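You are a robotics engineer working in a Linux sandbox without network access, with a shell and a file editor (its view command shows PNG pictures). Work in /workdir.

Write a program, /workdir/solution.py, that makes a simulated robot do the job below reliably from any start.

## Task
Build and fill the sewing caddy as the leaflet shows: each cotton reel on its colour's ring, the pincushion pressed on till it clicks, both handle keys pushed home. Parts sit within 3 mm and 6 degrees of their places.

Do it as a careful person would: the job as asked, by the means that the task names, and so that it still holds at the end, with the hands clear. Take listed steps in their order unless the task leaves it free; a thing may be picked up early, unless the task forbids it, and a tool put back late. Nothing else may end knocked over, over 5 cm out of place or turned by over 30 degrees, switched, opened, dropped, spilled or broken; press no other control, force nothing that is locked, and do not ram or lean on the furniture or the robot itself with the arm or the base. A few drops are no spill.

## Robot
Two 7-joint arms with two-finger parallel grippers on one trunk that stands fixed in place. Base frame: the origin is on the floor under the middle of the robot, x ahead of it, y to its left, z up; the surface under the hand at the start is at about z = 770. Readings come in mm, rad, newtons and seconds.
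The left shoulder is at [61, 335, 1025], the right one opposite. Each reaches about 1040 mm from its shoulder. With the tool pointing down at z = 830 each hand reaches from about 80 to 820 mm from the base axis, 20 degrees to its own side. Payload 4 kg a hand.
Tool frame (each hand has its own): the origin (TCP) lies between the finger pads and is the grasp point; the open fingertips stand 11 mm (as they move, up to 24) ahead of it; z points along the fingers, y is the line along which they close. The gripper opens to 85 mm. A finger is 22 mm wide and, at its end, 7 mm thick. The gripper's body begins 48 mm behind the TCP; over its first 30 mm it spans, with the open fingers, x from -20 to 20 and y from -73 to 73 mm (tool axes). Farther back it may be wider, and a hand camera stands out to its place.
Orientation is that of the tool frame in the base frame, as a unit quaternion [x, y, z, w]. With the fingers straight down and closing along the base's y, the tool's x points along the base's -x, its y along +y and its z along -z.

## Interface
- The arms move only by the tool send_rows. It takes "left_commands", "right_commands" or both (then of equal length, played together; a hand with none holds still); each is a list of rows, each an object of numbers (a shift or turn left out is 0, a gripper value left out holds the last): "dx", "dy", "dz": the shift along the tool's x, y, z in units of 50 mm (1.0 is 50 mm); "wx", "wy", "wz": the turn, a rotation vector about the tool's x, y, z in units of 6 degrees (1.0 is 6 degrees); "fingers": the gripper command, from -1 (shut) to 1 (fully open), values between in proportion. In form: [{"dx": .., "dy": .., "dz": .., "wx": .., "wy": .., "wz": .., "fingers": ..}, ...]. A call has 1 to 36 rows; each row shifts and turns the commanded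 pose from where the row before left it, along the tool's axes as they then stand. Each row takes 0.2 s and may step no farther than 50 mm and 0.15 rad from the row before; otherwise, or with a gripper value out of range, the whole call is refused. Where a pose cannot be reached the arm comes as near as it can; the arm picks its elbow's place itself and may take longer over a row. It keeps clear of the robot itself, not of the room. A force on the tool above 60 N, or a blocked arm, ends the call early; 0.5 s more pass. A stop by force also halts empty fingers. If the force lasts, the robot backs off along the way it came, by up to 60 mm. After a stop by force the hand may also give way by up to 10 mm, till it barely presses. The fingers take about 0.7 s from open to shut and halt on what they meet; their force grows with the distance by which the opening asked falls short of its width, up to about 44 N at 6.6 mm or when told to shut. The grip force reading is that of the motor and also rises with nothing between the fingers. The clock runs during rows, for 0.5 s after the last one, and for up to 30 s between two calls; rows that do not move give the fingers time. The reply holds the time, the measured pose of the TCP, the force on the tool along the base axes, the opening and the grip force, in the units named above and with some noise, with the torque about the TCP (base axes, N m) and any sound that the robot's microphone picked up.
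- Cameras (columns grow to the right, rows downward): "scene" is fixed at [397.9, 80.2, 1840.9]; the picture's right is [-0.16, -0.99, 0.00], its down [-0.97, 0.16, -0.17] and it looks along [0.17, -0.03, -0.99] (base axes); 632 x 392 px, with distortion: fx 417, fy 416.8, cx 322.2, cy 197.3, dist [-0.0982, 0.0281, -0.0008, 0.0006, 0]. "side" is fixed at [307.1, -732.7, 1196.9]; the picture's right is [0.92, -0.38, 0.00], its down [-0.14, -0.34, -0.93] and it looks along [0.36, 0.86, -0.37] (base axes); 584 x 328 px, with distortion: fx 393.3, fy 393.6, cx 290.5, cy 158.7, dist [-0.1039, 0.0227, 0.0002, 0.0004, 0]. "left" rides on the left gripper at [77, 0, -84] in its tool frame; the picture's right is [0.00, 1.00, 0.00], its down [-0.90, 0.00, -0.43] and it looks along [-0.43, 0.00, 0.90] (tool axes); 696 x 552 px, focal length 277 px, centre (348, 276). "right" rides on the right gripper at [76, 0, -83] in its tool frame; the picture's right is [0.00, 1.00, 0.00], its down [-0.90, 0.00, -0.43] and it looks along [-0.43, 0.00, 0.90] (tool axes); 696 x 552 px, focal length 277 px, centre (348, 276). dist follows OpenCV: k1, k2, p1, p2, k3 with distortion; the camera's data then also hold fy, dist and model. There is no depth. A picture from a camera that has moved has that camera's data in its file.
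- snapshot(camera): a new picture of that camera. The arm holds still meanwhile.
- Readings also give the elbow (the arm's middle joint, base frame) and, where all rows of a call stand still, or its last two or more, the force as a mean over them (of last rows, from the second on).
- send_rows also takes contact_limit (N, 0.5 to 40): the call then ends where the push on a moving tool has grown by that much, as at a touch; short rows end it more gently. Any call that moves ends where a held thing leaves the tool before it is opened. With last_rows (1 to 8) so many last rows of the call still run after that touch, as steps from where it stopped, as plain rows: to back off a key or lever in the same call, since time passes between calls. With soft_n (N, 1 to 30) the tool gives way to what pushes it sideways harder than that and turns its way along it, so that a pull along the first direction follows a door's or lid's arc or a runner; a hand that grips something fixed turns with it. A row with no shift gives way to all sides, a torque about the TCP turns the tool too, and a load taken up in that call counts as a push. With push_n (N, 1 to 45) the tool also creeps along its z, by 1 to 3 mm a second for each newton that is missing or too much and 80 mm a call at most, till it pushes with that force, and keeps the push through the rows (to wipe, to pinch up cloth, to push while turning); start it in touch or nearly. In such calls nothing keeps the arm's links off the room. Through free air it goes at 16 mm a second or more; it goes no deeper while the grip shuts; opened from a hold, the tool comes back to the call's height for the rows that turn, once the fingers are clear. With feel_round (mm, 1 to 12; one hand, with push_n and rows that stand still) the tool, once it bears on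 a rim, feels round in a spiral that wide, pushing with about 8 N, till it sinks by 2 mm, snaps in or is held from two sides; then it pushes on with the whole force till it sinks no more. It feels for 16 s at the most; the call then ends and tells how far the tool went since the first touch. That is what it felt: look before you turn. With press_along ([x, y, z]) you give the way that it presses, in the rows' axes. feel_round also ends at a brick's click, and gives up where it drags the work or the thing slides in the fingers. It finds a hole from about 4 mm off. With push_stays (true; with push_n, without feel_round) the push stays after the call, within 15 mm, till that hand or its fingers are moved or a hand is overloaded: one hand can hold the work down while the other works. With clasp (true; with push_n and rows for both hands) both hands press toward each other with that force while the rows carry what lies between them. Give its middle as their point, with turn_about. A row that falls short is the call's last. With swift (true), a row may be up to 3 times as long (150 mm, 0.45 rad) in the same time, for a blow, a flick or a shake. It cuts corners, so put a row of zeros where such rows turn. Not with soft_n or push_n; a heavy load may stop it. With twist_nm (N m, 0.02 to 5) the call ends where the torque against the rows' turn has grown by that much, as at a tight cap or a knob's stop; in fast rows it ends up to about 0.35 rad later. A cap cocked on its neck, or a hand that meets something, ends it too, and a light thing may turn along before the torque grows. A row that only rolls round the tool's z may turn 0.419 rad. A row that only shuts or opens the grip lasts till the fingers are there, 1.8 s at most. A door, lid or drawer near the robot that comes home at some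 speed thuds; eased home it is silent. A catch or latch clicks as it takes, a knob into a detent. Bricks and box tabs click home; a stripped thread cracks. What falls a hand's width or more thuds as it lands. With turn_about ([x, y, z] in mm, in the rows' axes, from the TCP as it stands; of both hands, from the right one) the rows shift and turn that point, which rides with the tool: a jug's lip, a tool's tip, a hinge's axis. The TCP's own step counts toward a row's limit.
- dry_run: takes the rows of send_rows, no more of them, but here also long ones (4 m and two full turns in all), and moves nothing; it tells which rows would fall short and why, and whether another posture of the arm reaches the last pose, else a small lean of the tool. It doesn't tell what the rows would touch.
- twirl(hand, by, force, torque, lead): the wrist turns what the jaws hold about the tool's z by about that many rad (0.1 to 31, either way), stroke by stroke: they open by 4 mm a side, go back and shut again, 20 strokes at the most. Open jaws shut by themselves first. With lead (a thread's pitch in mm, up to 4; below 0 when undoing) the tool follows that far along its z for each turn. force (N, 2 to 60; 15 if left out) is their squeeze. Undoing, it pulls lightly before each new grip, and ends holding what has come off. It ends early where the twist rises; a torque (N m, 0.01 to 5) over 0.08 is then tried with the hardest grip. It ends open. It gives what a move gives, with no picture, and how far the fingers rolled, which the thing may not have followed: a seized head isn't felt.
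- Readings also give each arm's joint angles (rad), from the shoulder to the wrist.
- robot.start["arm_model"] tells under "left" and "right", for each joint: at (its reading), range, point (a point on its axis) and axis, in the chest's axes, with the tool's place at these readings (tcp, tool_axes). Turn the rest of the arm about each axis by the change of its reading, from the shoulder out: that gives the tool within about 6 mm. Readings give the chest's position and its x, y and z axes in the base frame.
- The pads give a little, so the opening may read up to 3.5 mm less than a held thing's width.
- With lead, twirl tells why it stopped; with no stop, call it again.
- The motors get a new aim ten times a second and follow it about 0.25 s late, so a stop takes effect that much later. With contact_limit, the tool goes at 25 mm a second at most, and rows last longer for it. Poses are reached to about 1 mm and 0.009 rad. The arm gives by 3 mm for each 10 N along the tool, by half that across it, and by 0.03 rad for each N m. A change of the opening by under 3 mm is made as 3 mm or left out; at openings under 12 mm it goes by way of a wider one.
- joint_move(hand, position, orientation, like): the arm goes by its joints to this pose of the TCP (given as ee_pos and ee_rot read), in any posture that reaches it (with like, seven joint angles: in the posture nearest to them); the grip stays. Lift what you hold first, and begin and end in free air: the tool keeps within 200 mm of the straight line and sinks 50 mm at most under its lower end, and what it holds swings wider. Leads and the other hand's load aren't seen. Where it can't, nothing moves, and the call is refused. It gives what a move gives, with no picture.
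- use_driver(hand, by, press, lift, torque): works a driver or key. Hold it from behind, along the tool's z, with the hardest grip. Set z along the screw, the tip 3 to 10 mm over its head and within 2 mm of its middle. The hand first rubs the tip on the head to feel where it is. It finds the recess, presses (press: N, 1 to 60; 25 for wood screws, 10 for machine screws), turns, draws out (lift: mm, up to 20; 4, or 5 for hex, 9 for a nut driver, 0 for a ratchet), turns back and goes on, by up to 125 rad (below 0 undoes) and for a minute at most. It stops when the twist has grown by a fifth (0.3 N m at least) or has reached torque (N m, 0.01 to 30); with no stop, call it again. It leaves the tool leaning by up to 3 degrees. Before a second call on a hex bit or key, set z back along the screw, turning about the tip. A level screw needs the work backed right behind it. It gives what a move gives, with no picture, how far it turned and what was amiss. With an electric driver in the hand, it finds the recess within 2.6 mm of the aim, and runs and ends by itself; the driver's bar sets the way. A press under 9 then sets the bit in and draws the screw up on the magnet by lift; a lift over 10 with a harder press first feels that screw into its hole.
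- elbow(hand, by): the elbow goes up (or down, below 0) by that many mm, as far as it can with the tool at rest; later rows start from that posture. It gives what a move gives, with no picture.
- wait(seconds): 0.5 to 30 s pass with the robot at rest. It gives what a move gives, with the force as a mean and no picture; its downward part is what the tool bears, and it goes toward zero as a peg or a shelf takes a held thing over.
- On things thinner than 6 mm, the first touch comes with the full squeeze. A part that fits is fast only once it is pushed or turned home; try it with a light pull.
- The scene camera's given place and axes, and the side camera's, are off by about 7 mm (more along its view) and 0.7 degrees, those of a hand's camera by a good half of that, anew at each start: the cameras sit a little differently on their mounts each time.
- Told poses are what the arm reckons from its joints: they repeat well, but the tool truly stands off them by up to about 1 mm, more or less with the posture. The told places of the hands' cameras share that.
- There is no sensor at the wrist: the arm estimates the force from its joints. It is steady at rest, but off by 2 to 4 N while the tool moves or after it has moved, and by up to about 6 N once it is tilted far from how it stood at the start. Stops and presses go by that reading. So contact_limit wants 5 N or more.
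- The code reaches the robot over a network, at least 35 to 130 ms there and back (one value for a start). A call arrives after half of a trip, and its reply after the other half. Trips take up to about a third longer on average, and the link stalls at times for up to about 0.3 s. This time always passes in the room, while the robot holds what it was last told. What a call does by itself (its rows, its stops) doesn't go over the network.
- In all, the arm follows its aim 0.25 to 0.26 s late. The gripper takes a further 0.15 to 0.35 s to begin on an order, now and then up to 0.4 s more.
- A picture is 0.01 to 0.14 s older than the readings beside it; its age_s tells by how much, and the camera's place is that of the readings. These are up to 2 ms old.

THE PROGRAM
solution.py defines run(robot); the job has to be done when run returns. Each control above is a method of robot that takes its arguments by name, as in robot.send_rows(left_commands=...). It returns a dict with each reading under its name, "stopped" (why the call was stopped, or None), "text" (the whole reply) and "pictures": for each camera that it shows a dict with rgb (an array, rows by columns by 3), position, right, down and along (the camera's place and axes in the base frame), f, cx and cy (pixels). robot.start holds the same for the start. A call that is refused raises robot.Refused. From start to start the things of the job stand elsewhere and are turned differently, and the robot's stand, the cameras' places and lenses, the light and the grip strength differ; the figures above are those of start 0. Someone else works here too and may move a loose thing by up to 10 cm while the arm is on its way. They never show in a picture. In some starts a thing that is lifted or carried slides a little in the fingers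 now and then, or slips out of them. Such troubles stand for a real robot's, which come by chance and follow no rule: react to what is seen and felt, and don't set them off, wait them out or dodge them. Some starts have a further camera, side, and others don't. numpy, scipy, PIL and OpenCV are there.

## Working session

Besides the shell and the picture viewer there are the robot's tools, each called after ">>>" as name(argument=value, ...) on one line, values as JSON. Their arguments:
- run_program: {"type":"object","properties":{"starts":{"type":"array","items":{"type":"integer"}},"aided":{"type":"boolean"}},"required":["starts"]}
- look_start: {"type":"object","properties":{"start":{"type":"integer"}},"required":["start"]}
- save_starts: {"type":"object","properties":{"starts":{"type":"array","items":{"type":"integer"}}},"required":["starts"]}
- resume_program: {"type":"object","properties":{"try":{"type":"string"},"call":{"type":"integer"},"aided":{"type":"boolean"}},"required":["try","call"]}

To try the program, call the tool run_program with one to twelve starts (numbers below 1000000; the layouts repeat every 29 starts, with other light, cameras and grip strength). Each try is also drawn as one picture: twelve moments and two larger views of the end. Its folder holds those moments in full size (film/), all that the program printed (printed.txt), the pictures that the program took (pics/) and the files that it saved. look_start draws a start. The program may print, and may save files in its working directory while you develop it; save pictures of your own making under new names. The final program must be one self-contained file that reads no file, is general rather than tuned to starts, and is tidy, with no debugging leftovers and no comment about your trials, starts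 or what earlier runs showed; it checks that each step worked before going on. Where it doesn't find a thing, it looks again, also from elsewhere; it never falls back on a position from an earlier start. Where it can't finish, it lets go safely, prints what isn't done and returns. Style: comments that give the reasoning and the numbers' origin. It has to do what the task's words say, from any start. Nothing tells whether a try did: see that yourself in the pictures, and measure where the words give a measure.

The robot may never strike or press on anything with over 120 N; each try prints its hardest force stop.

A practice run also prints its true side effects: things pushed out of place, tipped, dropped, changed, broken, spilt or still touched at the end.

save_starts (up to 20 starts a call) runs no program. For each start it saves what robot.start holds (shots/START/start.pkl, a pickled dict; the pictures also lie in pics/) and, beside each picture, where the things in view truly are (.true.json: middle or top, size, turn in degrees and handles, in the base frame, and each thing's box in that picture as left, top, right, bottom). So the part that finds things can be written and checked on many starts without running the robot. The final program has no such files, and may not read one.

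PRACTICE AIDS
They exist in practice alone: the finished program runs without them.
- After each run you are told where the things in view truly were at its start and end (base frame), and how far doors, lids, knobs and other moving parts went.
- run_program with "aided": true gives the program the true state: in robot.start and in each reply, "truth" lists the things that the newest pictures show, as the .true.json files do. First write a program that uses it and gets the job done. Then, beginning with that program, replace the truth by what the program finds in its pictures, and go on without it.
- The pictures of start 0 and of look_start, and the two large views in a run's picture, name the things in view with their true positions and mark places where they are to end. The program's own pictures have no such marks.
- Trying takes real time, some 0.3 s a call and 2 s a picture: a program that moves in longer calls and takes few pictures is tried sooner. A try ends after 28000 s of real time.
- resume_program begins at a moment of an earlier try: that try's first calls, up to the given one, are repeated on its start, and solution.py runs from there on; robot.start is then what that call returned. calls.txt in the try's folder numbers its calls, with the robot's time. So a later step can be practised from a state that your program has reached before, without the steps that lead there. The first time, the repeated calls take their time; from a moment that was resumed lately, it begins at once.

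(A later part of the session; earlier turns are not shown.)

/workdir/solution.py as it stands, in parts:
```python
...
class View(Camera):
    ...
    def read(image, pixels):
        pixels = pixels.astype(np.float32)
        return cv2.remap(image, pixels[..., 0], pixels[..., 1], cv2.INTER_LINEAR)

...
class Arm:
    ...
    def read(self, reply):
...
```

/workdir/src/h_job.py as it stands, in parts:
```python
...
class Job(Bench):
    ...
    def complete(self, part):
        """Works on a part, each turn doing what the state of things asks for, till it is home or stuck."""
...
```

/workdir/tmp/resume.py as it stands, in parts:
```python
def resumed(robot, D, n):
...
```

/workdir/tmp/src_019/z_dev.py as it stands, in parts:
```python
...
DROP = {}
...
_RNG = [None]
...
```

```bash
cd /workdir; ls; cat build.sh; cat tmp/resume.py; wc -l src/*; diff -r tmp/src_019 src
```

```text
L
R
ba.py
build.sh
dev.py
ef.py
explib.py
geo.py
kin.py
m1.py
m1x.py
m2.py
m3.py
m4.py
m5.py
m6.py
m7.py
mont.py
ortho.py
pics
prof.py
runs
shots
solution.py
spots.py
src
start0
t1.py
t10.py
t11.py
t12.py
t13.py
t14.py
t15.py
t16.py
t17.py
t18.py
t2.py
t3.py
t4.py
t5.py
t6.py
t7.py
t8.py
t9.py
tmp
v1.py
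v2.py
v3.py
v4.py
v5.py
#!/bin/bash
cd /workdir
if [ "$1" = final ]; then cat src/[a-y]_*.py | grep -v '#dev$' > solution.py; else cat src/[a-z]_*.py > solution.py; fi
python -m pyflakes solution.py 2>/dev/null; python -c "import ast;ast.parse(open('solution.py').read())"; wc -l solution.py


def resumed(robot, D, n):
    class Fake:
        start = pickle.load(open('/workdir/shots/%d/start.pkl' % (int(D.split('start')[-1]) % 29), 'rb'))
    robot = _Counted(robot)
    j = Job(Fake); j.robot = robot
    d = pickle.load(open(f'{D}/s{n:03d}.pkl' if n >= 0 else f'{D}/x{-n:03d}.pkl', 'rb')); T = [j.base, *j.racks, *j.parts]
    for t, (_, _, pose, par), m in zip(T, d['things'], d['more']):
        t.put(pose, T[par] if isinstance(par, int) else None); t.known = m['known']
        if 'seat' in m: t.seat, t.done, t.rest, t.tint = m['seat'], m['done'], t.kind.rests[m['rest']], m.get('tint'); t.origin = m['origin'] and (m['origin'][0], t.kind.rests[m['origin'][1]])
    j.fixed = Solids(*d['fixed'])
    reply = robot.wait(seconds=0.5)
    for a, m in zip(j.arms, d['arms']):
        a.mount = m['mount']; a.robot = robot; a.read(reply)
        if not hasattr(resumed, 'lens'): pic = robot.snapshot(camera=a.side)['pictures'][a.side]; a.lens = (pic['f'], np.array([pic['cx'], pic['cy']]) - .5, np.array(pic['rgb'].shape[1::-1]))
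    return j, T[d['part']]
   195 src/a_geometry.py
   156 src/b_kit.py
   331 src/c_vision.py
   192 src/d_arm.py
   173 src/e_steps.py
   358 src/f_room.py
   435 src/g_look.py
   388 src/h_job.py
    80 src/z_dev.py
  2308 total
diff -r tmp/src_019/b_kit.py src/b_kit.py
48a49
>         self.thickness = np.ptp(self.skin, axis=0).min()
diff -r tmp/src_019/e_steps.py src/e_steps.py
10a11
>     odd: bool = False        # the fingers will push the part about as they close
137a139,142
> 
>     def rolls(self):
>         """Whether it lies on a round side."""
>         return bool(self.shape.flanks) and abs(self.rest.pose[2, 2]) < 0.5
diff -r tmp/src_019/f_room.py src/f_room.py
10c10
<     rest: Rest
---
>     rest: Rest       # None if there is no telling how the part will come to lie
275c275
<         """The level shift after which the part has most room and a hand can take it, or None."""
---
>         """The level shift after which a hand can take the part, else one that gives it more room, or None."""
282,285c282,287
<         least = min(obstacles.gap(skin), 1) - 0.7
<         for far in (8, 16, 24, 36):
<             shifts = [shift for shift in band((8, 0)) * far / 8
<                       if all(obstacles.gap(skin + share * shift) > least for share in (0.25, 0.5, 0.75, 1))]
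---
>         across = unit(np.cross(part.pose[:3, 2], UP))
>         ways = (across, -across) if part.rolls() else band((8, 0)) / 8
>         room, better = obstacles.gap(skin), []
>         for far in (5, 8, 16, 24, 36):
>             shifts = [far * way for way in ways if all(
>                 obstacles.gap(skin + share * far * way) > min(room, 1) - 0.7 for share in (0.25, 0.5, 0.75, 1))]
289c291,322
<         return None
---
>                 if obstacles.gap(skin + shift) > room + 1.5:
>                     better.append(shift)
>         return max(better, key=lambda shift: obstacles.gap(skin + shift), default=None)
> 
>     def odd_grasps(self, part):
>         """Grasps wherever both fingers have room beside the part, however askew they are to it."""
>         obstacles, ends = self.obstacles(part), self.hand_skin(0) - fingertip(0) * UP
>         fingers = {side: ends[(ends[:, 2] > -40) & (side * ends[:, 1] > -0.01)] for side in (-1, 1)}
>         for heading, tilt in itertools.product(range(0, 360, 15), (0, 20, 40, -25)):
>             hand = tool(heading, tilt, part.middle())
>             x, y, z = carry(inverse(hand), part.skin()).T
>             for along, tip in itertools.product(np.arange(x.min(), x.max() + 3, 3), np.arange(z.min() + 4, z.max(), 2)):
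>                 # The pads, 22 mm wide, have to cover the place where it is widest, or they squeeze it out.
>                 passed, touched = y[np.abs(x - along) < 14], y[(np.abs(x - along) < 9.5) & (z < tip - 1)]
>                 if len(touched) < 4 or not max(np.ptp(passed) - 2.5, part.shape.thickness - 1) < np.ptp(touched) < 65:
>                     continue
>                 flanks, width = {-1: passed.min(), 1: passed.max()}, np.ptp(touched)
>                 rooms = {side: obstacles.gap(carry(hand, finger + (along, flanks[side] + 1.5 * side, tip)), 6)
>                          for side, finger in fingers.items()}
>                 held = box(along - 11, along + 11, *flanks.values(), tip - 12, tip - 1).at(hand)
>                 if min(rooms.values()) > 0.7 and obstacles.gap(held.skin(3), 1) > 0:
>                     # Each finger comes down midway between the part and whatever is next to it.
>                     first, last = (flanks[side] + side * (1.5 + rooms[side]) / 2 for side in (-1, 1))
>                     pose = hand @ frame(along, (first + last) / 2, tip - fingertip(last - first))
>                     cost = (width + abs(along)) / 5 + np.ptp(passed) - width - min(*rooms.values(), 3) - min(tip, 4) / 2
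>                     yield Grasp(inverse(part.pose) @ pose, width, cost, play=last - first - width, odd=True)
> 
>     def plan_rescue(self, part):
>         """A way to get the part to a clear spot in one of its odd grasps, or None."""
>         rest = Rest(shifted(part.pose, -np.append(part.middle()[:2], part.skin()[:, 2].min())), 360, [])
>         rest.grasps = list(self.odd_grasps(part))
>         return self.plan(part, part.pose, rest, replace(self.clearing(part, rest, (3, 8, 15)), rest=None))
diff -r tmp/src_019/g_look.py src/g_look.py
241,242c241,242
<             starts, lying = [(30, 0, 0)] + [(85, 0, 0)] * (part.shape in (UPRIGHT, BAR)), abs(rest.pose[2, 2]) < 0.5
<             if lying and part.shape in (RIBBON, THIMBLE, CUSHION, REEL):
---
>             starts = [(30, 0, 0)] + [(85, 0, 0)] * (part.shape in (UPRIGHT, BAR))
>             if part.rolls() and part.shape is not PIN:
244c244
<             if lying and part.shape in (DIVIDER, UPRIGHT) or part.shape is BAR:
---
>             if part.shape is BAR or part.shape in (DIVIDER, UPRIGHT) and rest is not upright:
diff -r tmp/src_019/h_job.py src/h_job.py
30c30,31
<         If it has fallen among other things, it may have to be drawn out, or one of those set aside.
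---
>         If it has fallen among other things, one of those may have to be set aside, or it has to be
>         fished out or drawn out first.
37a39
>             part, plan = (other, plan) if plan else (part, self.plan_rescue(part))
40d41
<             part = other
42c43
<         log("plan", part.name, plan.arm.side, "tilt", round(tilt_of(part.pose @ plan.grasp.pose)), "w", plan.grasp.width, "cost", round(plan.cost, 1), "head", round(heading_of(part.pose @ plan.grasp.pose)), "" if plan.target.seated else "RELAY")  #dev
---
>         log("plan", part.name, plan.arm.side, "tilt", round(tilt_of(part.pose @ plan.grasp.pose)), "w", plan.grasp.width, "cost", round(plan.cost, 1), "head", round(heading_of(part.pose @ plan.grasp.pose)), "" if plan.target.seated else "ODD" if plan.grasp.odd else "RELAY")  #dev
48c49
<         """Draws a loose part out of a corner, with the shut fingertips on its top."""
---
>         """Draws or rolls a loose part out of a corner, with the shut fingertips on its top."""
57c58
<                                 grasps([0], 0, 0, 0, tilts=range(-10, 21, 5)), shift)
---
>                                 grasps([0], 0, 0, 0, tilts=range(-10, 21, 5)), (1 + part.rolls()) * shift)
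61c62,66
<             arm.move(shifted(arm.pose, 1.3 * shift), step=3, contact_limit=12)
---
>             if part.rolls():
>                 # It comes half as far as the fingers go, and its top may fall away under them.
>                 arm.move(shifted(arm.pose, 2.2 * shift), step=1.5, push_n=6, press_along=(-arm.pose[2, :3]).tolist())
>             else:
>                 arm.move(shifted(arm.pose, 1.3 * shift), step=3, contact_limit=12)
81c86,87
<         if not -4 < width - grasp.width < 2.5:
---
>         if not (part.shape.thickness if grasp.odd else grasp.width) - 4 < width < grasp.width + 2.5:
>             arm.balked += [grip] * grasp.odd
116c122,123
<         self.line_up(arm, part, target.seated)
---
>         if target.rest:
>             self.line_up(arm, part, target.seated)
140c147,148
<         self.let_go(arm, part, shifted(goal, (part.pose - goal)[:3, 3] * [1, 1, 0]), None, rest)
---
>         self.let_go(arm, part, shifted(goal, (part.pose - goal)[:3, 3] * [1, 1, 0]), None, rest or part.rest)
>         part.known = rest is not None
221c229
<         """Presses on the top of a part that isn't quite down, or hasn't clicked."""
---
>         """Presses on the top of a part that isn't quite down, or hasn't clicked; returns how proud it felt."""
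231a240
>         felt = (arm.pose - pose)[2, 3] + proud
232a242
>         return felt
267c277
<             (self.pinch if part.shape is KEY else self.push)(part, max(proud, 0))
---
>             felt = (self.pinch if part.shape is KEY else self.push)(part, max(proud, 0))
269a280,282
>             # A pin's rounded end shows its height only to about 4 mm; the fingertips tell it better.
>             if part.shape is PIN and proud < 5 and -3 < felt < 1:
>                 proud = 0
```

```bash
cd /workdir; cat > tmp/x30.py <<'EOF'


def run(robot):
    j, part = resumed(robot, '/workdir/runs/020_start116039', 34)
    part.known = True
    j.complete(part)
EOF
./build.sh; cat tmp/resume.py tmp/x30.py >> solution.py; cat src/h_job.py
```

```text
2308 solution.py
# ---------------------------------------------------------------- putting it together

PATIENCE = 3000    # seconds: three times as long as the job takes without trouble


class Job(Bench):

    def approach(self, part, plan):
        """Brings the open hand over the part, looking twice; returns False if things have moved."""
        arm, opening = plan.arm, plan.grasp.width + plan.grasp.play
        grip = part.pose @ plan.grasp.pose
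        looks = [arm.facing(part.middle(), heading_of(grip), tilt_of(grip) + more, away)
                 for more in (0, 15) for away in (200, 240, 280, 330)]
        look = next((pose for pose in looks if self.free(arm, pose)), None)
        if look is not None:
            self.travel(arm, look, opening)
            if not self.review([View(arm)], part):
                return False
        self.travel(arm, self.clear_of(part, part.pose @ plan.grasp.pose, opening), opening)
        return self.review([View(arm)], part)

    def clear_of(self, part, pose, opening):
        """The hand's pose, raised till the fingertips are 12 mm over the part."""
        tips = carry(pose, [(x, 0, fingertip(opening)) for x in (-11, 11)])
        return shifted(pose, (part.skin()[:, 2].max() - tips[:, 2].min() + 12) * UP)

    def fetch(self, part):
        """Picks the part up with a grasp that also serves at its seat, or at a spot on the way.

        If it has fallen among other things, one of those may have to be set aside, or it has to be
        fished out or drawn out first.
        """
        plan = self.plan(part, part.pose, part.rest, self.seating(part)) or self.plan_relay(part)
        if plan is None:
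            other = self.blocker(part)
            log("blocker", other and other.name)  #dev
            if other and other.rest.steady:
                plan = self.plan(other, other.pose, other.rest, self.clearing(other, other.rest))
            part, plan = (other, plan) if plan else (part, self.plan_rescue(part))
            if plan is None:
                return self.drag(part)
        part.put(plan.pick, part.parent)
        log("plan", part.name, plan.arm.side, "tilt", round(tilt_of(part.pose @ plan.grasp.pose)), "w", plan.grasp.width, "cost", round(plan.cost, 1), "head", round(heading_of(part.pose @ plan.grasp.pose)), "" if plan.target.seated else "ODD" if plan.grasp.odd else "RELAY")  #dev
        if self.approach(part, plan):
            part.origin, part.target, part.attempts = (part.pose, part.rest), plan.target, 0
            self.take(plan.arm, part, plan.grasp)

    def drag(self, part):
        """Draws or rolls a loose part out of a corner, with the shut fingertips on its top."""
        shift = self.way_out(part)
        log("DRAG", part.name, shift)  #dev
        if shift is None:
            part.phantoms.append(part.middle())
            part.lose()
            raise Stuck(f"no hand can take the {part.name} as it lies")
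        top = frame(*part.middle()[:2], part.skin()[:, 2].max())
        arm, pose = self.handle(part, [top @ frame(yaw=yaw) for yaw in range(0, 360, 15)],
                                grasps([0], 0, 0, 0, tilts=range(-10, 21, 5)), (1 + part.rolls()) * shift)
        self.travel(arm, shifted(pose, 15 * UP), 0)
        part.lose()
        if arm.move(shifted(pose, -8 * UP), step=1, contact_limit=6):
            if part.rolls():
                # It comes half as far as the fingers go, and its top may fall away under them.
                arm.move(shifted(arm.pose, 2.2 * shift), step=1.5, push_n=6, press_along=(-arm.pose[2, :3]).tolist())
            else:
                arm.move(shifted(arm.pose, 1.3 * shift), step=3, contact_limit=12)
        arm.move(shifted(arm.pose, 25 * UP))

    def take(self, arm, part, grasp):
        """Lowers the open hand over the part, grips it and lifts it clear."""
        grip = part.pose @ grasp.pose
        thin = grasp.low < 2 and part.rest is not part.kind.rests[0]
        if arm.move(shifted(grip, 4 * UP), contact_limit=10) or arm.settle(shifted(grip, 2 * thin * UP), 0.8):
            if distance(arm.pose, grip) > 4:
                arm.balked.append(grip)
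                raise Trouble(f"the fingers met something on their way to the {part.name}")
            arm.move(shifted(arm.pose, 0.5 * UP))
        elif thin:
            # The fingertips feel for the top under a thin part, and back off by what closing adds.
            ahead = fingertip(grasp.width) - fingertip(arm.width)
            arm.move(shifted(grip, -(ahead + 7) * UP), step=1, contact_limit=6)
            arm.move(shifted(arm.pose, (ahead + 0.5) * UP))
        arm.grip(0)
        width = arm.width
        log("GRIP", part.name, width, (arm.pose - grip)[:3, 3])  #dev
        if not (part.shape.thickness if grasp.odd else grasp.width) - 4 < width < grasp.width + 2.5:
            arm.balked += [grip] * grasp.odd
            arm.grip(grasp.width + grasp.play)
            arm.move(self.clear_of(part, arm.pose, arm.width), step=8)
            part.phantoms.append(part.middle())
            part.lose()
            raise Trouble(f"the fingers closed to {width:.1f} mm on the {part.name}")
        # The pads centre the part and square it to themselves; only their own plane is left open.
        offset = (inverse(arm.pose) @ grip)[:3, 3] * [1, 0, 1]
        part.local, part.parent = shifted(inverse(grasp.pose), offset), arm
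        arm.load, arm.hold = part, width
        part.clicked = arm.clicked = arm.other.clicked = False
        picked(arm)  #dev
        obstacles = self.obstacles()
        lift = next((z for z in range(25, 75, 5) if obstacles.gap(part.skin() + z * UP) > 12), 75)
        arm.move(shifted(arm.pose, lift * UP), step=6)

    def deliver(self, part):
        """Offers the held part to its seat; if this grasp won't do for that, sets it down."""
        arm = part.parent
        grasp = Grasp(inverse(part.local), arm.hold)
        planned = [part.target] if not part.target.seated else [self.seating(part)] if part.attempts < 4 else []
        rests = sorted(part.kind.rests, key=lambda rest: not rest.steady)
        others = (self.clearing(part, rest, shorts) for shorts in ((0, 3), (8, 15)) for rest in rests)
        for target in itertools.chain(planned, others):
            # The planned margin has to absorb how the part really lies in the fingers.
            target.margin = -0.3
            landing = self.landing(arm, part, grasp, target)
            if landing:
                break
        else:
            raise Stuck(f"there is no place to put the {part.name}")
        seat = inverse(self.base.pose) @ landing.goal
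        # Where the arm can, it stops 15 mm higher still, in case the part has slid down in the fingers.
        hover = landing.hover @ grasp.pose
        self.travel(arm, shifted(hover, 15 * UP) if arm.room(shifted(hover, 15 * UP))[0] > 12 else hover)
        if target.rest:
            self.line_up(arm, part, target.seated)
        goal = self.base.pose @ seat if target.seated else landing.goal
        before, now = landing.goal @ grasp.pose, goal @ inverse(part.local)
        if distance(before, now) > 8 or angle_between(before, now) > 4:
            return
        part.attempts += 1
        if not target.seated:
            self.set_down(arm, part, goal, target.rest, landing.short)
        elif part.shape is KEY:
            self.slide(arm, part, goal, landing.short)
        else:
            self.lower(arm, part, goal, landing.short)

    def let_go(self, arm, part, pose, parent, rest):
        arm.load = None
        part.put(pose, parent)
        part.rest = rest
        arm.grip(arm.width + 7)
        arm.move(self.clear_of(part, arm.pose, arm.width), step=8)

    def set_down(self, arm, part, goal, rest, short):
        down = goal @ inverse(part.local)
        arm.move(shifted(down, (short + 8) * UP), contact_limit=8)
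        arm.move(shifted(down, (short or -4) * UP), step=1.5, contact_limit=5)
        self.let_go(arm, part, shifted(goal, (part.pose - goal)[:3, 3] * [1, 1, 0]), None, rest or part.rest)
        part.known = rest is not None

    def lower(self, arm, part, goal, short):
        """Lowers the held part into its hole or onto its post, and pushes it home."""
        travel = part.kind.travel

        def over(height):
            return part.short_of(goal, height) @ inverse(part.local)

        def height():
            return (part.pose - goal)[2, 3]

        def give_up(what):
            arm.move(shifted(arm.pose, max(travel + HOVER - height(), HOVER) * UP), step=6)
            raise Trouble(f"the {part.name} {what}")

        # Slowly through the mouth, so that a miss ends gently.
        mouth = over(travel - 3)
        (arm.move(over(travel + 7), contact_limit=8) or arm.settle(over(travel + 3))
         or arm.follow(between(arm.pose, mouth, 1.2, 3) + between(mouth, over(short - 1), 4, 3), contact_limit=6))
        log("DOWN", part.name, part.attempts, (part.pose - goal)[:3, 3], "short", short)  #dev
        if height() > travel + 2.5:
            give_up("met something over its seat")
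        if height() > short + 3:
            # A firmer push takes it off a chamfer.  After a miss, the hand also feels round.
            arm.press(-UP, 12, rows=3)
            if height() > travel - 3 and part.attempts > 1:
                arm.press(-UP, 10, feel_round=3)
            log("CAUGHT", (part.pose - goal)[:3, 3])  #dev
            if height() > travel - 3:
                give_up("missed its seat")
            arm.move(shifted(arm.pose, (short - 1 - height()) * UP), step=4, contact_limit=12)
        # The cushion's catch takes 15 to 25 N; the other parts only have to reach the bottom.
        for force in () if short else (20, 27) if part.shape is CUSHION else (9,):
            if not arm.clicked:
                arm.press(-UP, force)
                log("PRESSED", part.name, force, height(), arm.force)  #dev
        if part.shape is not CUSHION and part.attempts < 3 and not -6 < height() < short + travel / 2:
            give_up("has caught on the way down" if height() > 0 else "has slid in the fingers")
        self.let_go(arm, part, self.base.pose @ part.seat, self.base, part.kind.rests[0])

    def slide(self, arm, key, goal, short):
        """Sets the held key on the bar and slides it into the tenon as far as the fingers can go."""
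        travel = key.kind.travel

        def before(back, height):
            return goal @ frame(-back, 0, height) @ inverse(key.local)

        # The hole's floor is flush with the bar, so a touch on the bar gives the height.
        (arm.move(before(travel + 3, 7), contact_limit=8) or arm.settle(before(travel + 3, 3))
         or arm.move(before(travel + 3, -3), step=0.8, contact_limit=6))
        level = (key.pose - goal)[2, 3] + 0.2
        arm.settle(before(travel + 1, level))
        arm.move(before(short, level), step=1.5, contact_limit=7)
        back = -(inverse(goal) @ key.pose)[0, 3]
        log("SLID", key.attempts, "level", level, (inverse(goal) @ key.pose)[:3, 3], "short", short, arm.force)  #dev
        # The first 4 mm of the shank taper; past them it is in the hole.
        if back > travel - 5:
            arm.move(before(travel + 5, level))
            arm.move(before(travel + 5, HOVER))
            raise Trouble("the key missed its hole")
        self.let_go(arm, key, key.short_of(goal, back), self.base, key.kind.rests[0])

    def handle(self, part, poses, offered, stroke=(0, 0, 0)):
        """The easiest of the grasps, in any of the poses, for either hand, as (arm, tool pose).

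        The hand needs room there and at the end of the stroke.
        """
        best, obstacles = None, self.obstacles(part)
        obstacles += obstacles.at(inverse(frame(*stroke)))
        for grasp, arm in itertools.product(offered, self.arms):
            tools = np.array(poses) @ grasp.pose
            found = self.stance(arm, tools, frame(z=30) @ tools, grasp.width, obstacles, 0.5)
            cost = found and found[0] + awkwardness(tools[0]) + distance(arm.pose, tools[0]) / 200
            if found and (best is None or cost < best[0]):
                best = cost, arm, tools[found[1]]
        if best is None:
            raise Trouble(f"no hand can get at the {part.name}")
        return best[1:]

    def push(self, part, proud):
        """Presses on the top of a part that isn't quite down, or hasn't clicked; returns how proud it felt."""
        # A post stands out of a reel or the ribbon spool: the fingertips go on either side of it.
        opening = 14 if part.shape in (REEL, RIBBON) else 0
        offered = grasps([0, 90], opening, part.shape.skin[:, 2].max() + proud, 0, tilts=range(-15, 31, 5))
        arm, pose = self.handle(part, self.seating(part).goals, offered)
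        self.travel(arm, shifted(pose, 15 * UP), opening)
        arm.move(shifted(pose, -(proud + 3) * UP), step=2, contact_limit=7)
        for force in (22, 30, 38) if part.shape is CUSHION else (14,):
            if not arm.clicked:
                arm.press(-UP, force, rows=6)
                log("PUSHED", part.name, force, (arm.pose - pose)[2, 3] + proud, arm.force)  #dev
        felt = (arm.pose - pose)[2, 3] + proud
        arm.move(shifted(pose, 20 * UP))
        return felt

    def pinch(self, key, proud):
        """Squeezes the key's head and the tenon together; a push from one side would shift the caddy."""
        # Head and tenon together are 28 mm thick; the shank, 6 mm high, passes under the fingertips.
        span = 28 + proud + 9
        offered = grasps([90, -90], span, 7.8, 4, (6 - proud / 2, 0), tilts=range(-40, 81, 5))
        arm, pose = self.handle(key, [self.base.pose @ key.seat], offered)
        out = key.pose[:3, 0]
        self.travel(arm, shifted(pose, 26 * UP), span)
        if arm.move(shifted(pose, 4 * UP), contact_limit=8) or arm.settle(pose, 0.8):
            if distance(arm.pose, pose) > 3:
                arm.balked.append(pose)
                raise Trouble("the fingers met something on their way to the key's head")
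        # As the fingers close, the hand moves out so that the outer one stays just off the tenon.
        for width in np.linspace(span, 32, math.ceil((span - 32) / 5) + 1)[1:]:
            shift = (span - width) / 2 - 2.5
            arm.follow([shifted(pose, shift * out) @ frame(z=fingertip(span) - fingertip(width))] * 3, width)
        arm.grip(0)
        width = arm.width
        log("PINCH", width, arm.force)  #dev
        arm.grip(max(width, 28) + 8)
        arm.move(shifted(arm.pose, 28 * UP))
        key.local = key.seat
        if not 25 < width < 29.5:
            raise Trouble(f"key and tenon together measure {width:.1f} mm")

    def confirm(self, part):
        """Checks that a part is home, and sees to it if it isn't quite."""
        def clicked():
            part.clicked |= part.shape is CUSHION and any(arm.clicked for arm in self.arms)
            return part.clicked

        proud = 0 if clicked() else self.proudness(part)
        if (proud >= 2 or part.shape in (KEY, CUSHION)) and not clicked():
            felt = (self.pinch if part.shape is KEY else self.push)(part, max(proud, 0))
            # Pressed home, it may seem a millimetre farther off before it counts as stuck.
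            proud = 0 if clicked() else self.proudness(part) - 1
            # A pin's rounded end shows its height only to about 4 mm; the fingertips tell it better.
            if part.shape is PIN and proud < 5 and -3 < felt < 1:
                proud = 0
        if proud >= 2:
            # It is taken out again, but not a cushion that may have caught: that would lift the base.
            if part.shape is not KEY and (part.shape is not CUSHION or proud > 5):
                part.put(part.pose, None)
            raise Trouble(f"the {part.name} won't go home")
        part.local, part.done = part.seat, True

    def recoil(self):
        """After trouble, lifts any hand that is down among the things."""
        for arm in self.arms:
            if self.obstacles().gap(carry(arm.pose, self.hand_skin(arm.width))) < 10:
                arm.move(shifted(arm.pose, 30 * UP), contact_limit=15)

    def complete(self, part):
        """Works on a part, each turn doing what the state of things asks for, till it is home or stuck."""
        troubles, troubled = 0, False
        for arm in self.arms:
            arm.balked.clear()
        for thing in self.things:
            thing.doubted = False
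        for _ in range(60):
            if self.arms[0].clock > PATIENCE:
                raise Trouble(f"there is no end to the trouble with the {part.name}")
            held = self.arms[0].load or self.arms[1].load
            lost = next((other for other in self.parts if not other.known), None)
            try:
                if troubled:
                    troubled = False
                    self.recoil()
                if held:
                    self.deliver(held)
                elif lost:
                    self.seek(lost)
                elif part.parent is self.base:
                    self.confirm(part)
                else:
                    self.fetch(part)
            except (Trouble, self.robot.Refused) as trouble:
                print("Trouble:", trouble)
                log_trouble(self, trouble)  #dev
                troubles, troubled = troubles + 1, True
                if troubles >= 10 or isinstance(trouble, Stuck):
                    break
            if part.done:
                return
        self.unload()
        self.recoil()

    def inspect(self):
        """Looks the whole caddy over; a part that the pictures don't show in its seat isn't done."""
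        views = [self.glance(arm, carry(self.base.pose, 40 * UP), 0, 20, 330) for arm in self.arms]
        views = [view for view in views if view]
        self.measure(self.base, views)
        for part in self.parts:
            found = choose(views, [part], [part.pose], self.things, *FITTED)
            part.local, part.done = part.seat, found.score > 0.25 or found.count < 25
            log("FINAL", part.name, found) if found.score < 0.4 and found.count > 10 else 0  #dev

    def build(self):
        self.survey()
        for step in self.steps:
            # The far seats first, so that no finished part is in the way to them.
            # One that is stuck gets further turns when the others have made room.
            for part in sorted(step, key=lambda part: -(self.base.pose @ part.seat)[0, 3]) * 3:
                if not part.done:
                    log("=====", part.name)  #dev
                    self.complete(part)
            if not all(part.done for part in step) and give_way(self, step): continue  #dev
            if not all(part.done for part in step):
                raise Trouble(f"the step with the {step[0].name} can't be finished")
        if not all(part.done for part in self.parts): return  #dev
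        self.inspect()
        for part in self.parts:
            if not part.done:
                self.complete(part)

    def unload(self):
        """Lets go of anything still held, on whatever is under it."""
        for arm in self.arms:
            try:
                if arm.load:
                    arm.move(shifted(arm.pose, -300 * UP), contact_limit=6)
                    self.let_go(arm, arm.load, arm.load.pose, None, arm.load.rest)
            except Trouble as trouble:
                print("Trouble:", trouble)

    def finish(self):
        self.unload()
        for arm in sorted(self.arms, key=lambda arm: arm.pose[0, 3]) * 2:
            try:
                self.withdraw(arm)
            except Trouble as trouble:
                print("Trouble:", trouble)


def run(robot):
    job = Job(robot)
    try:
        job.build()
    except Exception as trouble:    # whatever it is, the hands still have to let go and draw back
        print("Stopped:", trouble)
        log(traceback.format_exc())  #dev
    job.finish()
    missing = [part.name for part in job.parts if not part.done]
    print("Not done: " + ", ".join(missing) if missing else "The caddy is built and filled.")
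    log_end(job)  #dev
```

>>> resume_program(try="020_start116039", call=119)

```text
start 116039: the program crashed; ended at 264 s after 22 calls; force stops 0; side effects: sc thimble is still touched; picture: runs/022_start116039/film.png
truly, at the start (base frame, mm): sewing caddy base middle [560.0, 13.0, 795.0], turned 78.0 degrees; caddy divider middle [660.0, 391.0, 802.0], turned -82.0 degrees; caddy upright middle [634.0, 476.0, 845.0], turned 108.0 degrees; handle key middle [573.0, 379.0, 803.0], turned 8.0 degrees; caddy divider middle [668.0, 331.0, 802.0], turned -82.0 degrees; caddy upright middle [758.0, 344.0, 851.0], turned -82.0 degrees; handle key middle [581.0, 319.0, 803.0], turned 8.0 degrees; caddy handle bar middle [684.0, 255.0, 812.0], turned 8.0 degrees; spool pin middle [773.0, -190.0, 817.0], turned -91.0 degrees; red cotton reel middle [706.0, -309.0, 820.0], turned -91.0 degrees; spool pin middle [772.0, -232.0, 817.0], turned -91.0 degrees; yellow cotton reel middle [648.0, -200.0, 820.0], turned -91.0 degrees; spool pin middle [771.0, -274.0, 817.0], turned -91.0 degrees; green cotton reel middle [645.0, -344.0, 820.0], turned -91.0 degrees; spool pin middle [771.0, -316.0, 817.0], turned -91.0 degrees; blue cotton reel middle [707.0, -237.0, 820.0], turned -91.0 degrees
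truly, at the end (base frame, mm): sewing caddy base middle [560.0, 13.0, 795.0], turned 78.0 degrees; caddy divider middle [588.0, -30.0, 805.0], turned -102.0 degrees; caddy upright middle [634.0, 476.0, 845.0], turned 108.0 degrees; handle key middle [573.0, 379.0, 803.0], turned 8.0 degrees; caddy divider middle [603.0, 40.0, 805.0], turned -102.0 degrees; caddy upright middle [758.0, 344.0, 851.0], turned -82.0 degrees; handle key middle [581.0, 319.0, 803.0], turned 8.0 degrees; caddy handle bar middle [684.0, 255.0, 812.0], turned 8.0 degrees; spool pin middle [773.0, -190.0, 817.0], turned -91.0 degrees; red cotton reel middle [706.0, -309.0, 820.0], turned -91.0 degrees; spool pin middle [772.0, -232.0, 817.0], turned -91.0 degrees; yellow cotton reel middle [648.0, -200.0, 820.0], turned -91.0 degrees; spool pin middle [771.0, -274.0, 817.0], turned -91.0 degrees; green cotton reel middle [645.0, -344.0, 820.0], turned -91.0 degrees; spool pin middle [771.0, -316.0, 817.0], turned -91.0 degrees; blue cotton reel middle [707.0, -237.0, 820.0], turned -91.0 degrees
Traceback (most recent call last):
  File "solution.py", line 2331, in run
    j.complete(part)
    ~~~~~~~~~~^^^^^^
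  File "solution.py", line 2159, in complete
    self.fetch(part)
    ~~~~~~~~~~^^^^^^
  File "solution.py", line 1886, in fetch
    self.take(plan.arm, part, plan.grasp)
    ~~~~~~~~~^^^^^^^^^^^^^^^^^^^^^^^^^^^^
  File "solution.py", line 1938, in take
    picked(arm)  #dev
    ~~~~~~^^^^^
  File "solution.py", line 2278, in picked
    if _RNG[0] is None: _RNG[0] = np.random.default_rng(int(abs(arm.robot.start['left_ee_pos'][0] * 10 + arm.robot.start['pictures']['left']['position'][1] * 100)))
                                                                                                         ~~~~~~~~~~~~~~~~~~~~~~~~~~~^^^^^^^^
KeyError: 'left'
```

```bash
cd /workdir; cat src/z_dev.py | sed -n 35,80p; cat runs/022_start116039/log.txt | tail -30; cat runs/022_start116039/printed.txt | tail
```

```text
    log('TROUBLE', trouble, 'call', _CALLS[0])
    keep_state(job, [], job.parts[0])
def log_end(job):
    log('RESULT', [p.name for p in job.parts if not p.done])
def give_way(job, step):
    for p in step:
        if not p.done:
            log('GAVE UP', p.name)
            if not p.known: p.put(frame(0, 2000, 0), None); p.known = True
    return step[0].shape not in (UPRIGHT, BAR)
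DROP = {}
PATIENCE = 2400
_RNG = [None]
def picked(arm):
    part = arm.load
    if _RNG[0] is None: _RNG[0] = np.random.default_rng(int(abs(arm.robot.start['left_ee_pos'][0] * 10 + arm.robot.start['pictures']['left']['position'][1] * 100)))
    arm.countdown = None
    if not hasattr(part, 'tested'):
        part.tested = True
        if _RNG[0].random() < DROP.get(part.name, 0): arm.countdown = int(_RNG[0].integers(2, 17))
_send = Arm.send
def _dropping(arm, rows, **options):
    n = getattr(arm, 'countdown', None)
    if n is None or not arm.load or options: arm.countdown = None; return _send(arm, rows, **options)
    if n >= len(rows): arm.countdown -= len(rows); return _send(arm, rows, **options)
    arm.countdown = None
    rows = [dict(r) for r in rows[:n + 2]]; rows[n]['fingers'] = min((arm.hold + 8) / 42.5 - 1, 1.0)
    log('DROPPING', arm.load.name, n)
    _send(arm, rows + [{}] * 2)
    return _send(arm, [{'fingers': -1}])
Arm.send = _dropping
class _Counted:
    def __init__(self, robot): self._r = robot
    def __getattr__(self, k):
        f = getattr(self._r, k)
        if k in ('start', 'Refused'): return f
        def g(*a, **kw):
            _CALLS[0] += 1
            return f(*a, **kw)
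        return g
_run = run
def run(robot):
    try: _run(_Counted(robot))
    except Exception:
        log(traceback.format_exc()); print(traceback.format_exc()[-600:])
    log('END real', time.time() - _T0, 'cpu', time.process_time())
      first 0.00/0 0.63/164
      first 0.00/0 0.63/164
   spot thimble 0.63/164 10.4 gap -0.9 True False True 1 lean None (598.10 -53.48 799.15 | 55.28 -2.66 -0.16)
      first 0.00/0 0.62/164
   spot thimble 0.62/164 10.3 gap -0.9 True False True 1 lean None (598.08 -53.46 799.13 | 53.67 -2.93 -0.44)
      first 0.00/0 0.62/168
   spot thimble 0.62/168 10.5 gap -0.6 True False True 1 lean None (597.91 -53.62 799.30 | 55.98 -0.66 0.16)
      first 0.00/0 0.63/164
   spot thimble 0.63/164 10.5 gap -0.8 True False True 1 lean None (598.08 -53.47 799.20 | 55.38 -2.62 -0.15)
      first 0.00/0 0.63/164
   spot thimble 0.63/164 10.7 gap -0.9 True False True 1 lean None (598.09 -53.49 799.17 | 55.61 -2.54 0.05)
      first 0.00/0 0.64/164
   spot thimble 0.64/164 10.8 gap -0.8 True False True 1 lean None (598.06 -53.50 799.20 | 55.60 -2.34 -0.07)
      first 0.00/0 0.63/164
   spot thimble 0.63/164 10.7 gap -0.8 True False True 1 lean None (598.12 -53.41 799.27 | 55.64 -3.27 0.01)
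      first 0.00/0 0.63/165
   spot thimble 0.63/165 10.5 gap -0.9 True False True 1 lean None (598.10 -53.45 799.17 | 54.94 -3.13 -0.38)
SPOT thimble 11.2 0.63/164 (597.90 -53.70 799.30 | 55.71 -0.01 -0.00) 1 None
blocker None
plan thimble right tilt 0 w 20.75 cost 8.2 head 30 ODD
   . 16 r 12  [553.8 -77.2 918.9] err [-0.2  0.2 -0.5] 0.26 F [-1.9  1.1  2.2] w 26.8 0.0 room 78 elb 5 q [ 0.5  0.7  0.   1.3 -0.   1.2  0.1] t 258.6 72 
   view 3 right
review thimble 0.75/44 (591.38 -63.10 800.55 | -124.26 84.01 -179.99)
   . 18 r 3  [586.4 -62.2 846. ] err [ 0.   0.5 -0.1] 0.26 F [-1.2  0.3  1.4] w 26.8 0.1 room 87 elb 4 q [ 0.5  0.8  0.   1.2 -0.   1.1  0.1] t 260.0 74 
   view 4 right
review thimble 0.62/46 (591.74 -62.22 800.57 | -125.88 84.03 -179.99)
   . 20 r 2 {'contact_limit': 10} [586.8 -62.6 827. ] err [ 0.1 -0.9  0.9] 0.30 F [-1.7  0.7  0.5] w 26.8 0.0 room 92 elb 4 q [ 0.5  0.9  0.   1.2 -0.   1.   0. ] t 261.5 75 
   . 21 r 1 {'contact_limit': 8} [586.3 -61.5 821.4] err [-0.4  0.2 -0.7] 0.26 F [-1.1  1.3  1.2] w 26.8 0.1 room 93 elb 4 q [ 0.5  0.9  0.   1.2 -0.   1.   0. ] t 262.3 76 
   . 22 r 1  [586.3 -61.3 822.4]  F [-0.6  0.   1.1] w 19.6 31.0 room 92 elb 4 q [ 0.5  0.9  0.   1.2 -0.   1.   0. ] t 263.5 77 
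GRIP thimble 19.6 [-0.43  0.43  0.28]
  File "solution.py", line 1886, in fetch
    self.take(plan.arm, part, plan.grasp)
    ~~~~~~~~~^^^^^^^^^^^^^^^^^^^^^^^^^^^^
  File "solution.py", line 1938, in take
    picked(arm)  #dev
    ~~~~~~^^^^^
  File "solution.py", line 2278, in picked
    if _RNG[0] is None: _RNG[0] = np.random.default_rng(int(abs(arm.robot.start['left_ee_pos'][0] * 10 + arm.robot.start['pictures']['left']['position'][1] * 100)))
                                                                                                         ~~~~~~~~~~~~~~~~~~~~~~~~~~~^^^^^^^^
KeyError: 'left'
```

```bash
cd /workdir; python3 - <<'EOF'
p='src/z_dev.py'; s=open(p).read()
s=s.replace("    part = arm.load\n    if _RNG[0] is None","    part = arm.load\n    if not DROP: return\n    if _RNG[0] is None")
open(p,'w').write(s)
EOF
./build.sh; cat tmp/resume.py tmp/x30.py >> solution.py
```

```text
2309 solution.py
```

>>> resume_program(try="020_start116039", call=119)

```text
start 116039: the program ran to its end; ended at 381 s after 65 calls; force stops 0; side effects: none; picture: runs/023_start116039/film.png
truly, at the start (base frame, mm): sewing caddy base middle [560.0, 13.0, 795.0], turned 78.0 degrees; caddy divider middle [660.0, 391.0, 802.0], turned -82.0 degrees; caddy upright middle [634.0, 476.0, 845.0], turned 108.0 degrees; handle key middle [573.0, 379.0, 803.0], turned 8.0 degrees; caddy divider middle [668.0, 331.0, 802.0], turned -82.0 degrees; caddy upright middle [758.0, 344.0, 851.0], turned -82.0 degrees; handle key middle [581.0, 319.0, 803.0], turned 8.0 degrees; caddy handle bar middle [684.0, 255.0, 812.0], turned 8.0 degrees; spool pin middle [773.0, -190.0, 817.0], turned -91.0 degrees; red cotton reel middle [706.0, -309.0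, 820.0], turned -91.0 degrees; spool pin middle [772.0, -232.0, 817.0], turned -91.0 degrees; yellow cotton reel middle [648.0, -200.0, 820.0], turned -91.0 degrees; spool pin middle [771.0, -274.0, 817.0], turned -91.0 degrees; green cotton reel middle [645.0, -344.0, 820.0], turned -91.0 degrees; spool pin middle [771.0, -316.0, 817.0], turned -91.0 degrees; blue cotton reel middle [707.0, -237.0, 820.0], turned -91.0 degrees
truly, at the end (base frame, mm): sewing caddy base middle [560.0, 13.0, 795.0], turned 78.0 degrees; caddy divider middle [588.0, -30.0, 805.0], turned -102.0 degrees; caddy upright middle [634.0, 476.0, 845.0], turned 108.0 degrees; handle key middle [573.0, 379.0, 803.0], turned 8.0 degrees; caddy divider middle [603.0, 40.0, 805.0], turned -102.0 degrees; caddy upright middle [758.0, 344.0, 851.0], turned -82.0 degrees; handle key middle [581.0, 319.0, 803.0], turned 8.0 degrees; caddy handle bar middle [684.0, 255.0, 812.0], turned 8.0 degrees; spool pin middle [773.0, -190.0, 817.0], turned -91.0 degrees; red cotton reel middle [706.0, -309.0, 820.0], turned -91.0 degrees; spool pin middle [772.0, -232.0, 817.0], turned -91.0 degrees; yellow cotton reel middle [648.0, -200.0, 820.0], turned -91.0 degrees; spool pin middle [771.0, -274.0, 817.0], turned -91.0 degrees; green cotton reel middle [645.0, -344.0, 820.0], turned -91.0 degrees; spool pin middle [771.0, -316.0, 817.0], turned -91.0 degrees; blue cotton reel middle [707.0, -237.0, 820.0], turned -91.0 degrees
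```

```bash
cd /workdir; grep -v '^   \.\|^      first\|^   spot\|view' runs/023_start116039/log.txt | tail -40; cat runs/023_start116039/printed.txt | tail
```

```text
blocker None
DRAG thimble [-4.15  2.79 -0.  ]
SPOT thimble 11.1 0.64/168 (598.35 -53.27 799.87 | 53.80 -3.48 0.18) 1 None
blocker None
plan thimble right tilt 0 w 20.79 cost 8.2 head 30 ODD
GRIP thimble 19.2 [ 0.37 -0.35  0.44]
SPOT thimble 9.5 0.57/168 (401.77 138.40 778.91 | 67.38 -0.01 0.00) 1 None
plan thimble left tilt -50 w 19 cost 22.4 head 67 
GRIP thimble 18.0 [-0.12  0.07 -0.5 ]
line_up thimble base (558.86 12.65 805.94 | 78.24 0.09 0.17) [0.85/359, 0.86/570] held (0.01 -1.32 -0.24 | -1.30 0.03 0.01) [0.91/21, 0.86/27]
DOWN thimble 1 [-0.03 -0.72  6.8 ] short 8
CHECK thimble [0.42/22, 0.93/31] (1.59 0.43 0.84 | 0.00 0.43 0.06)
```

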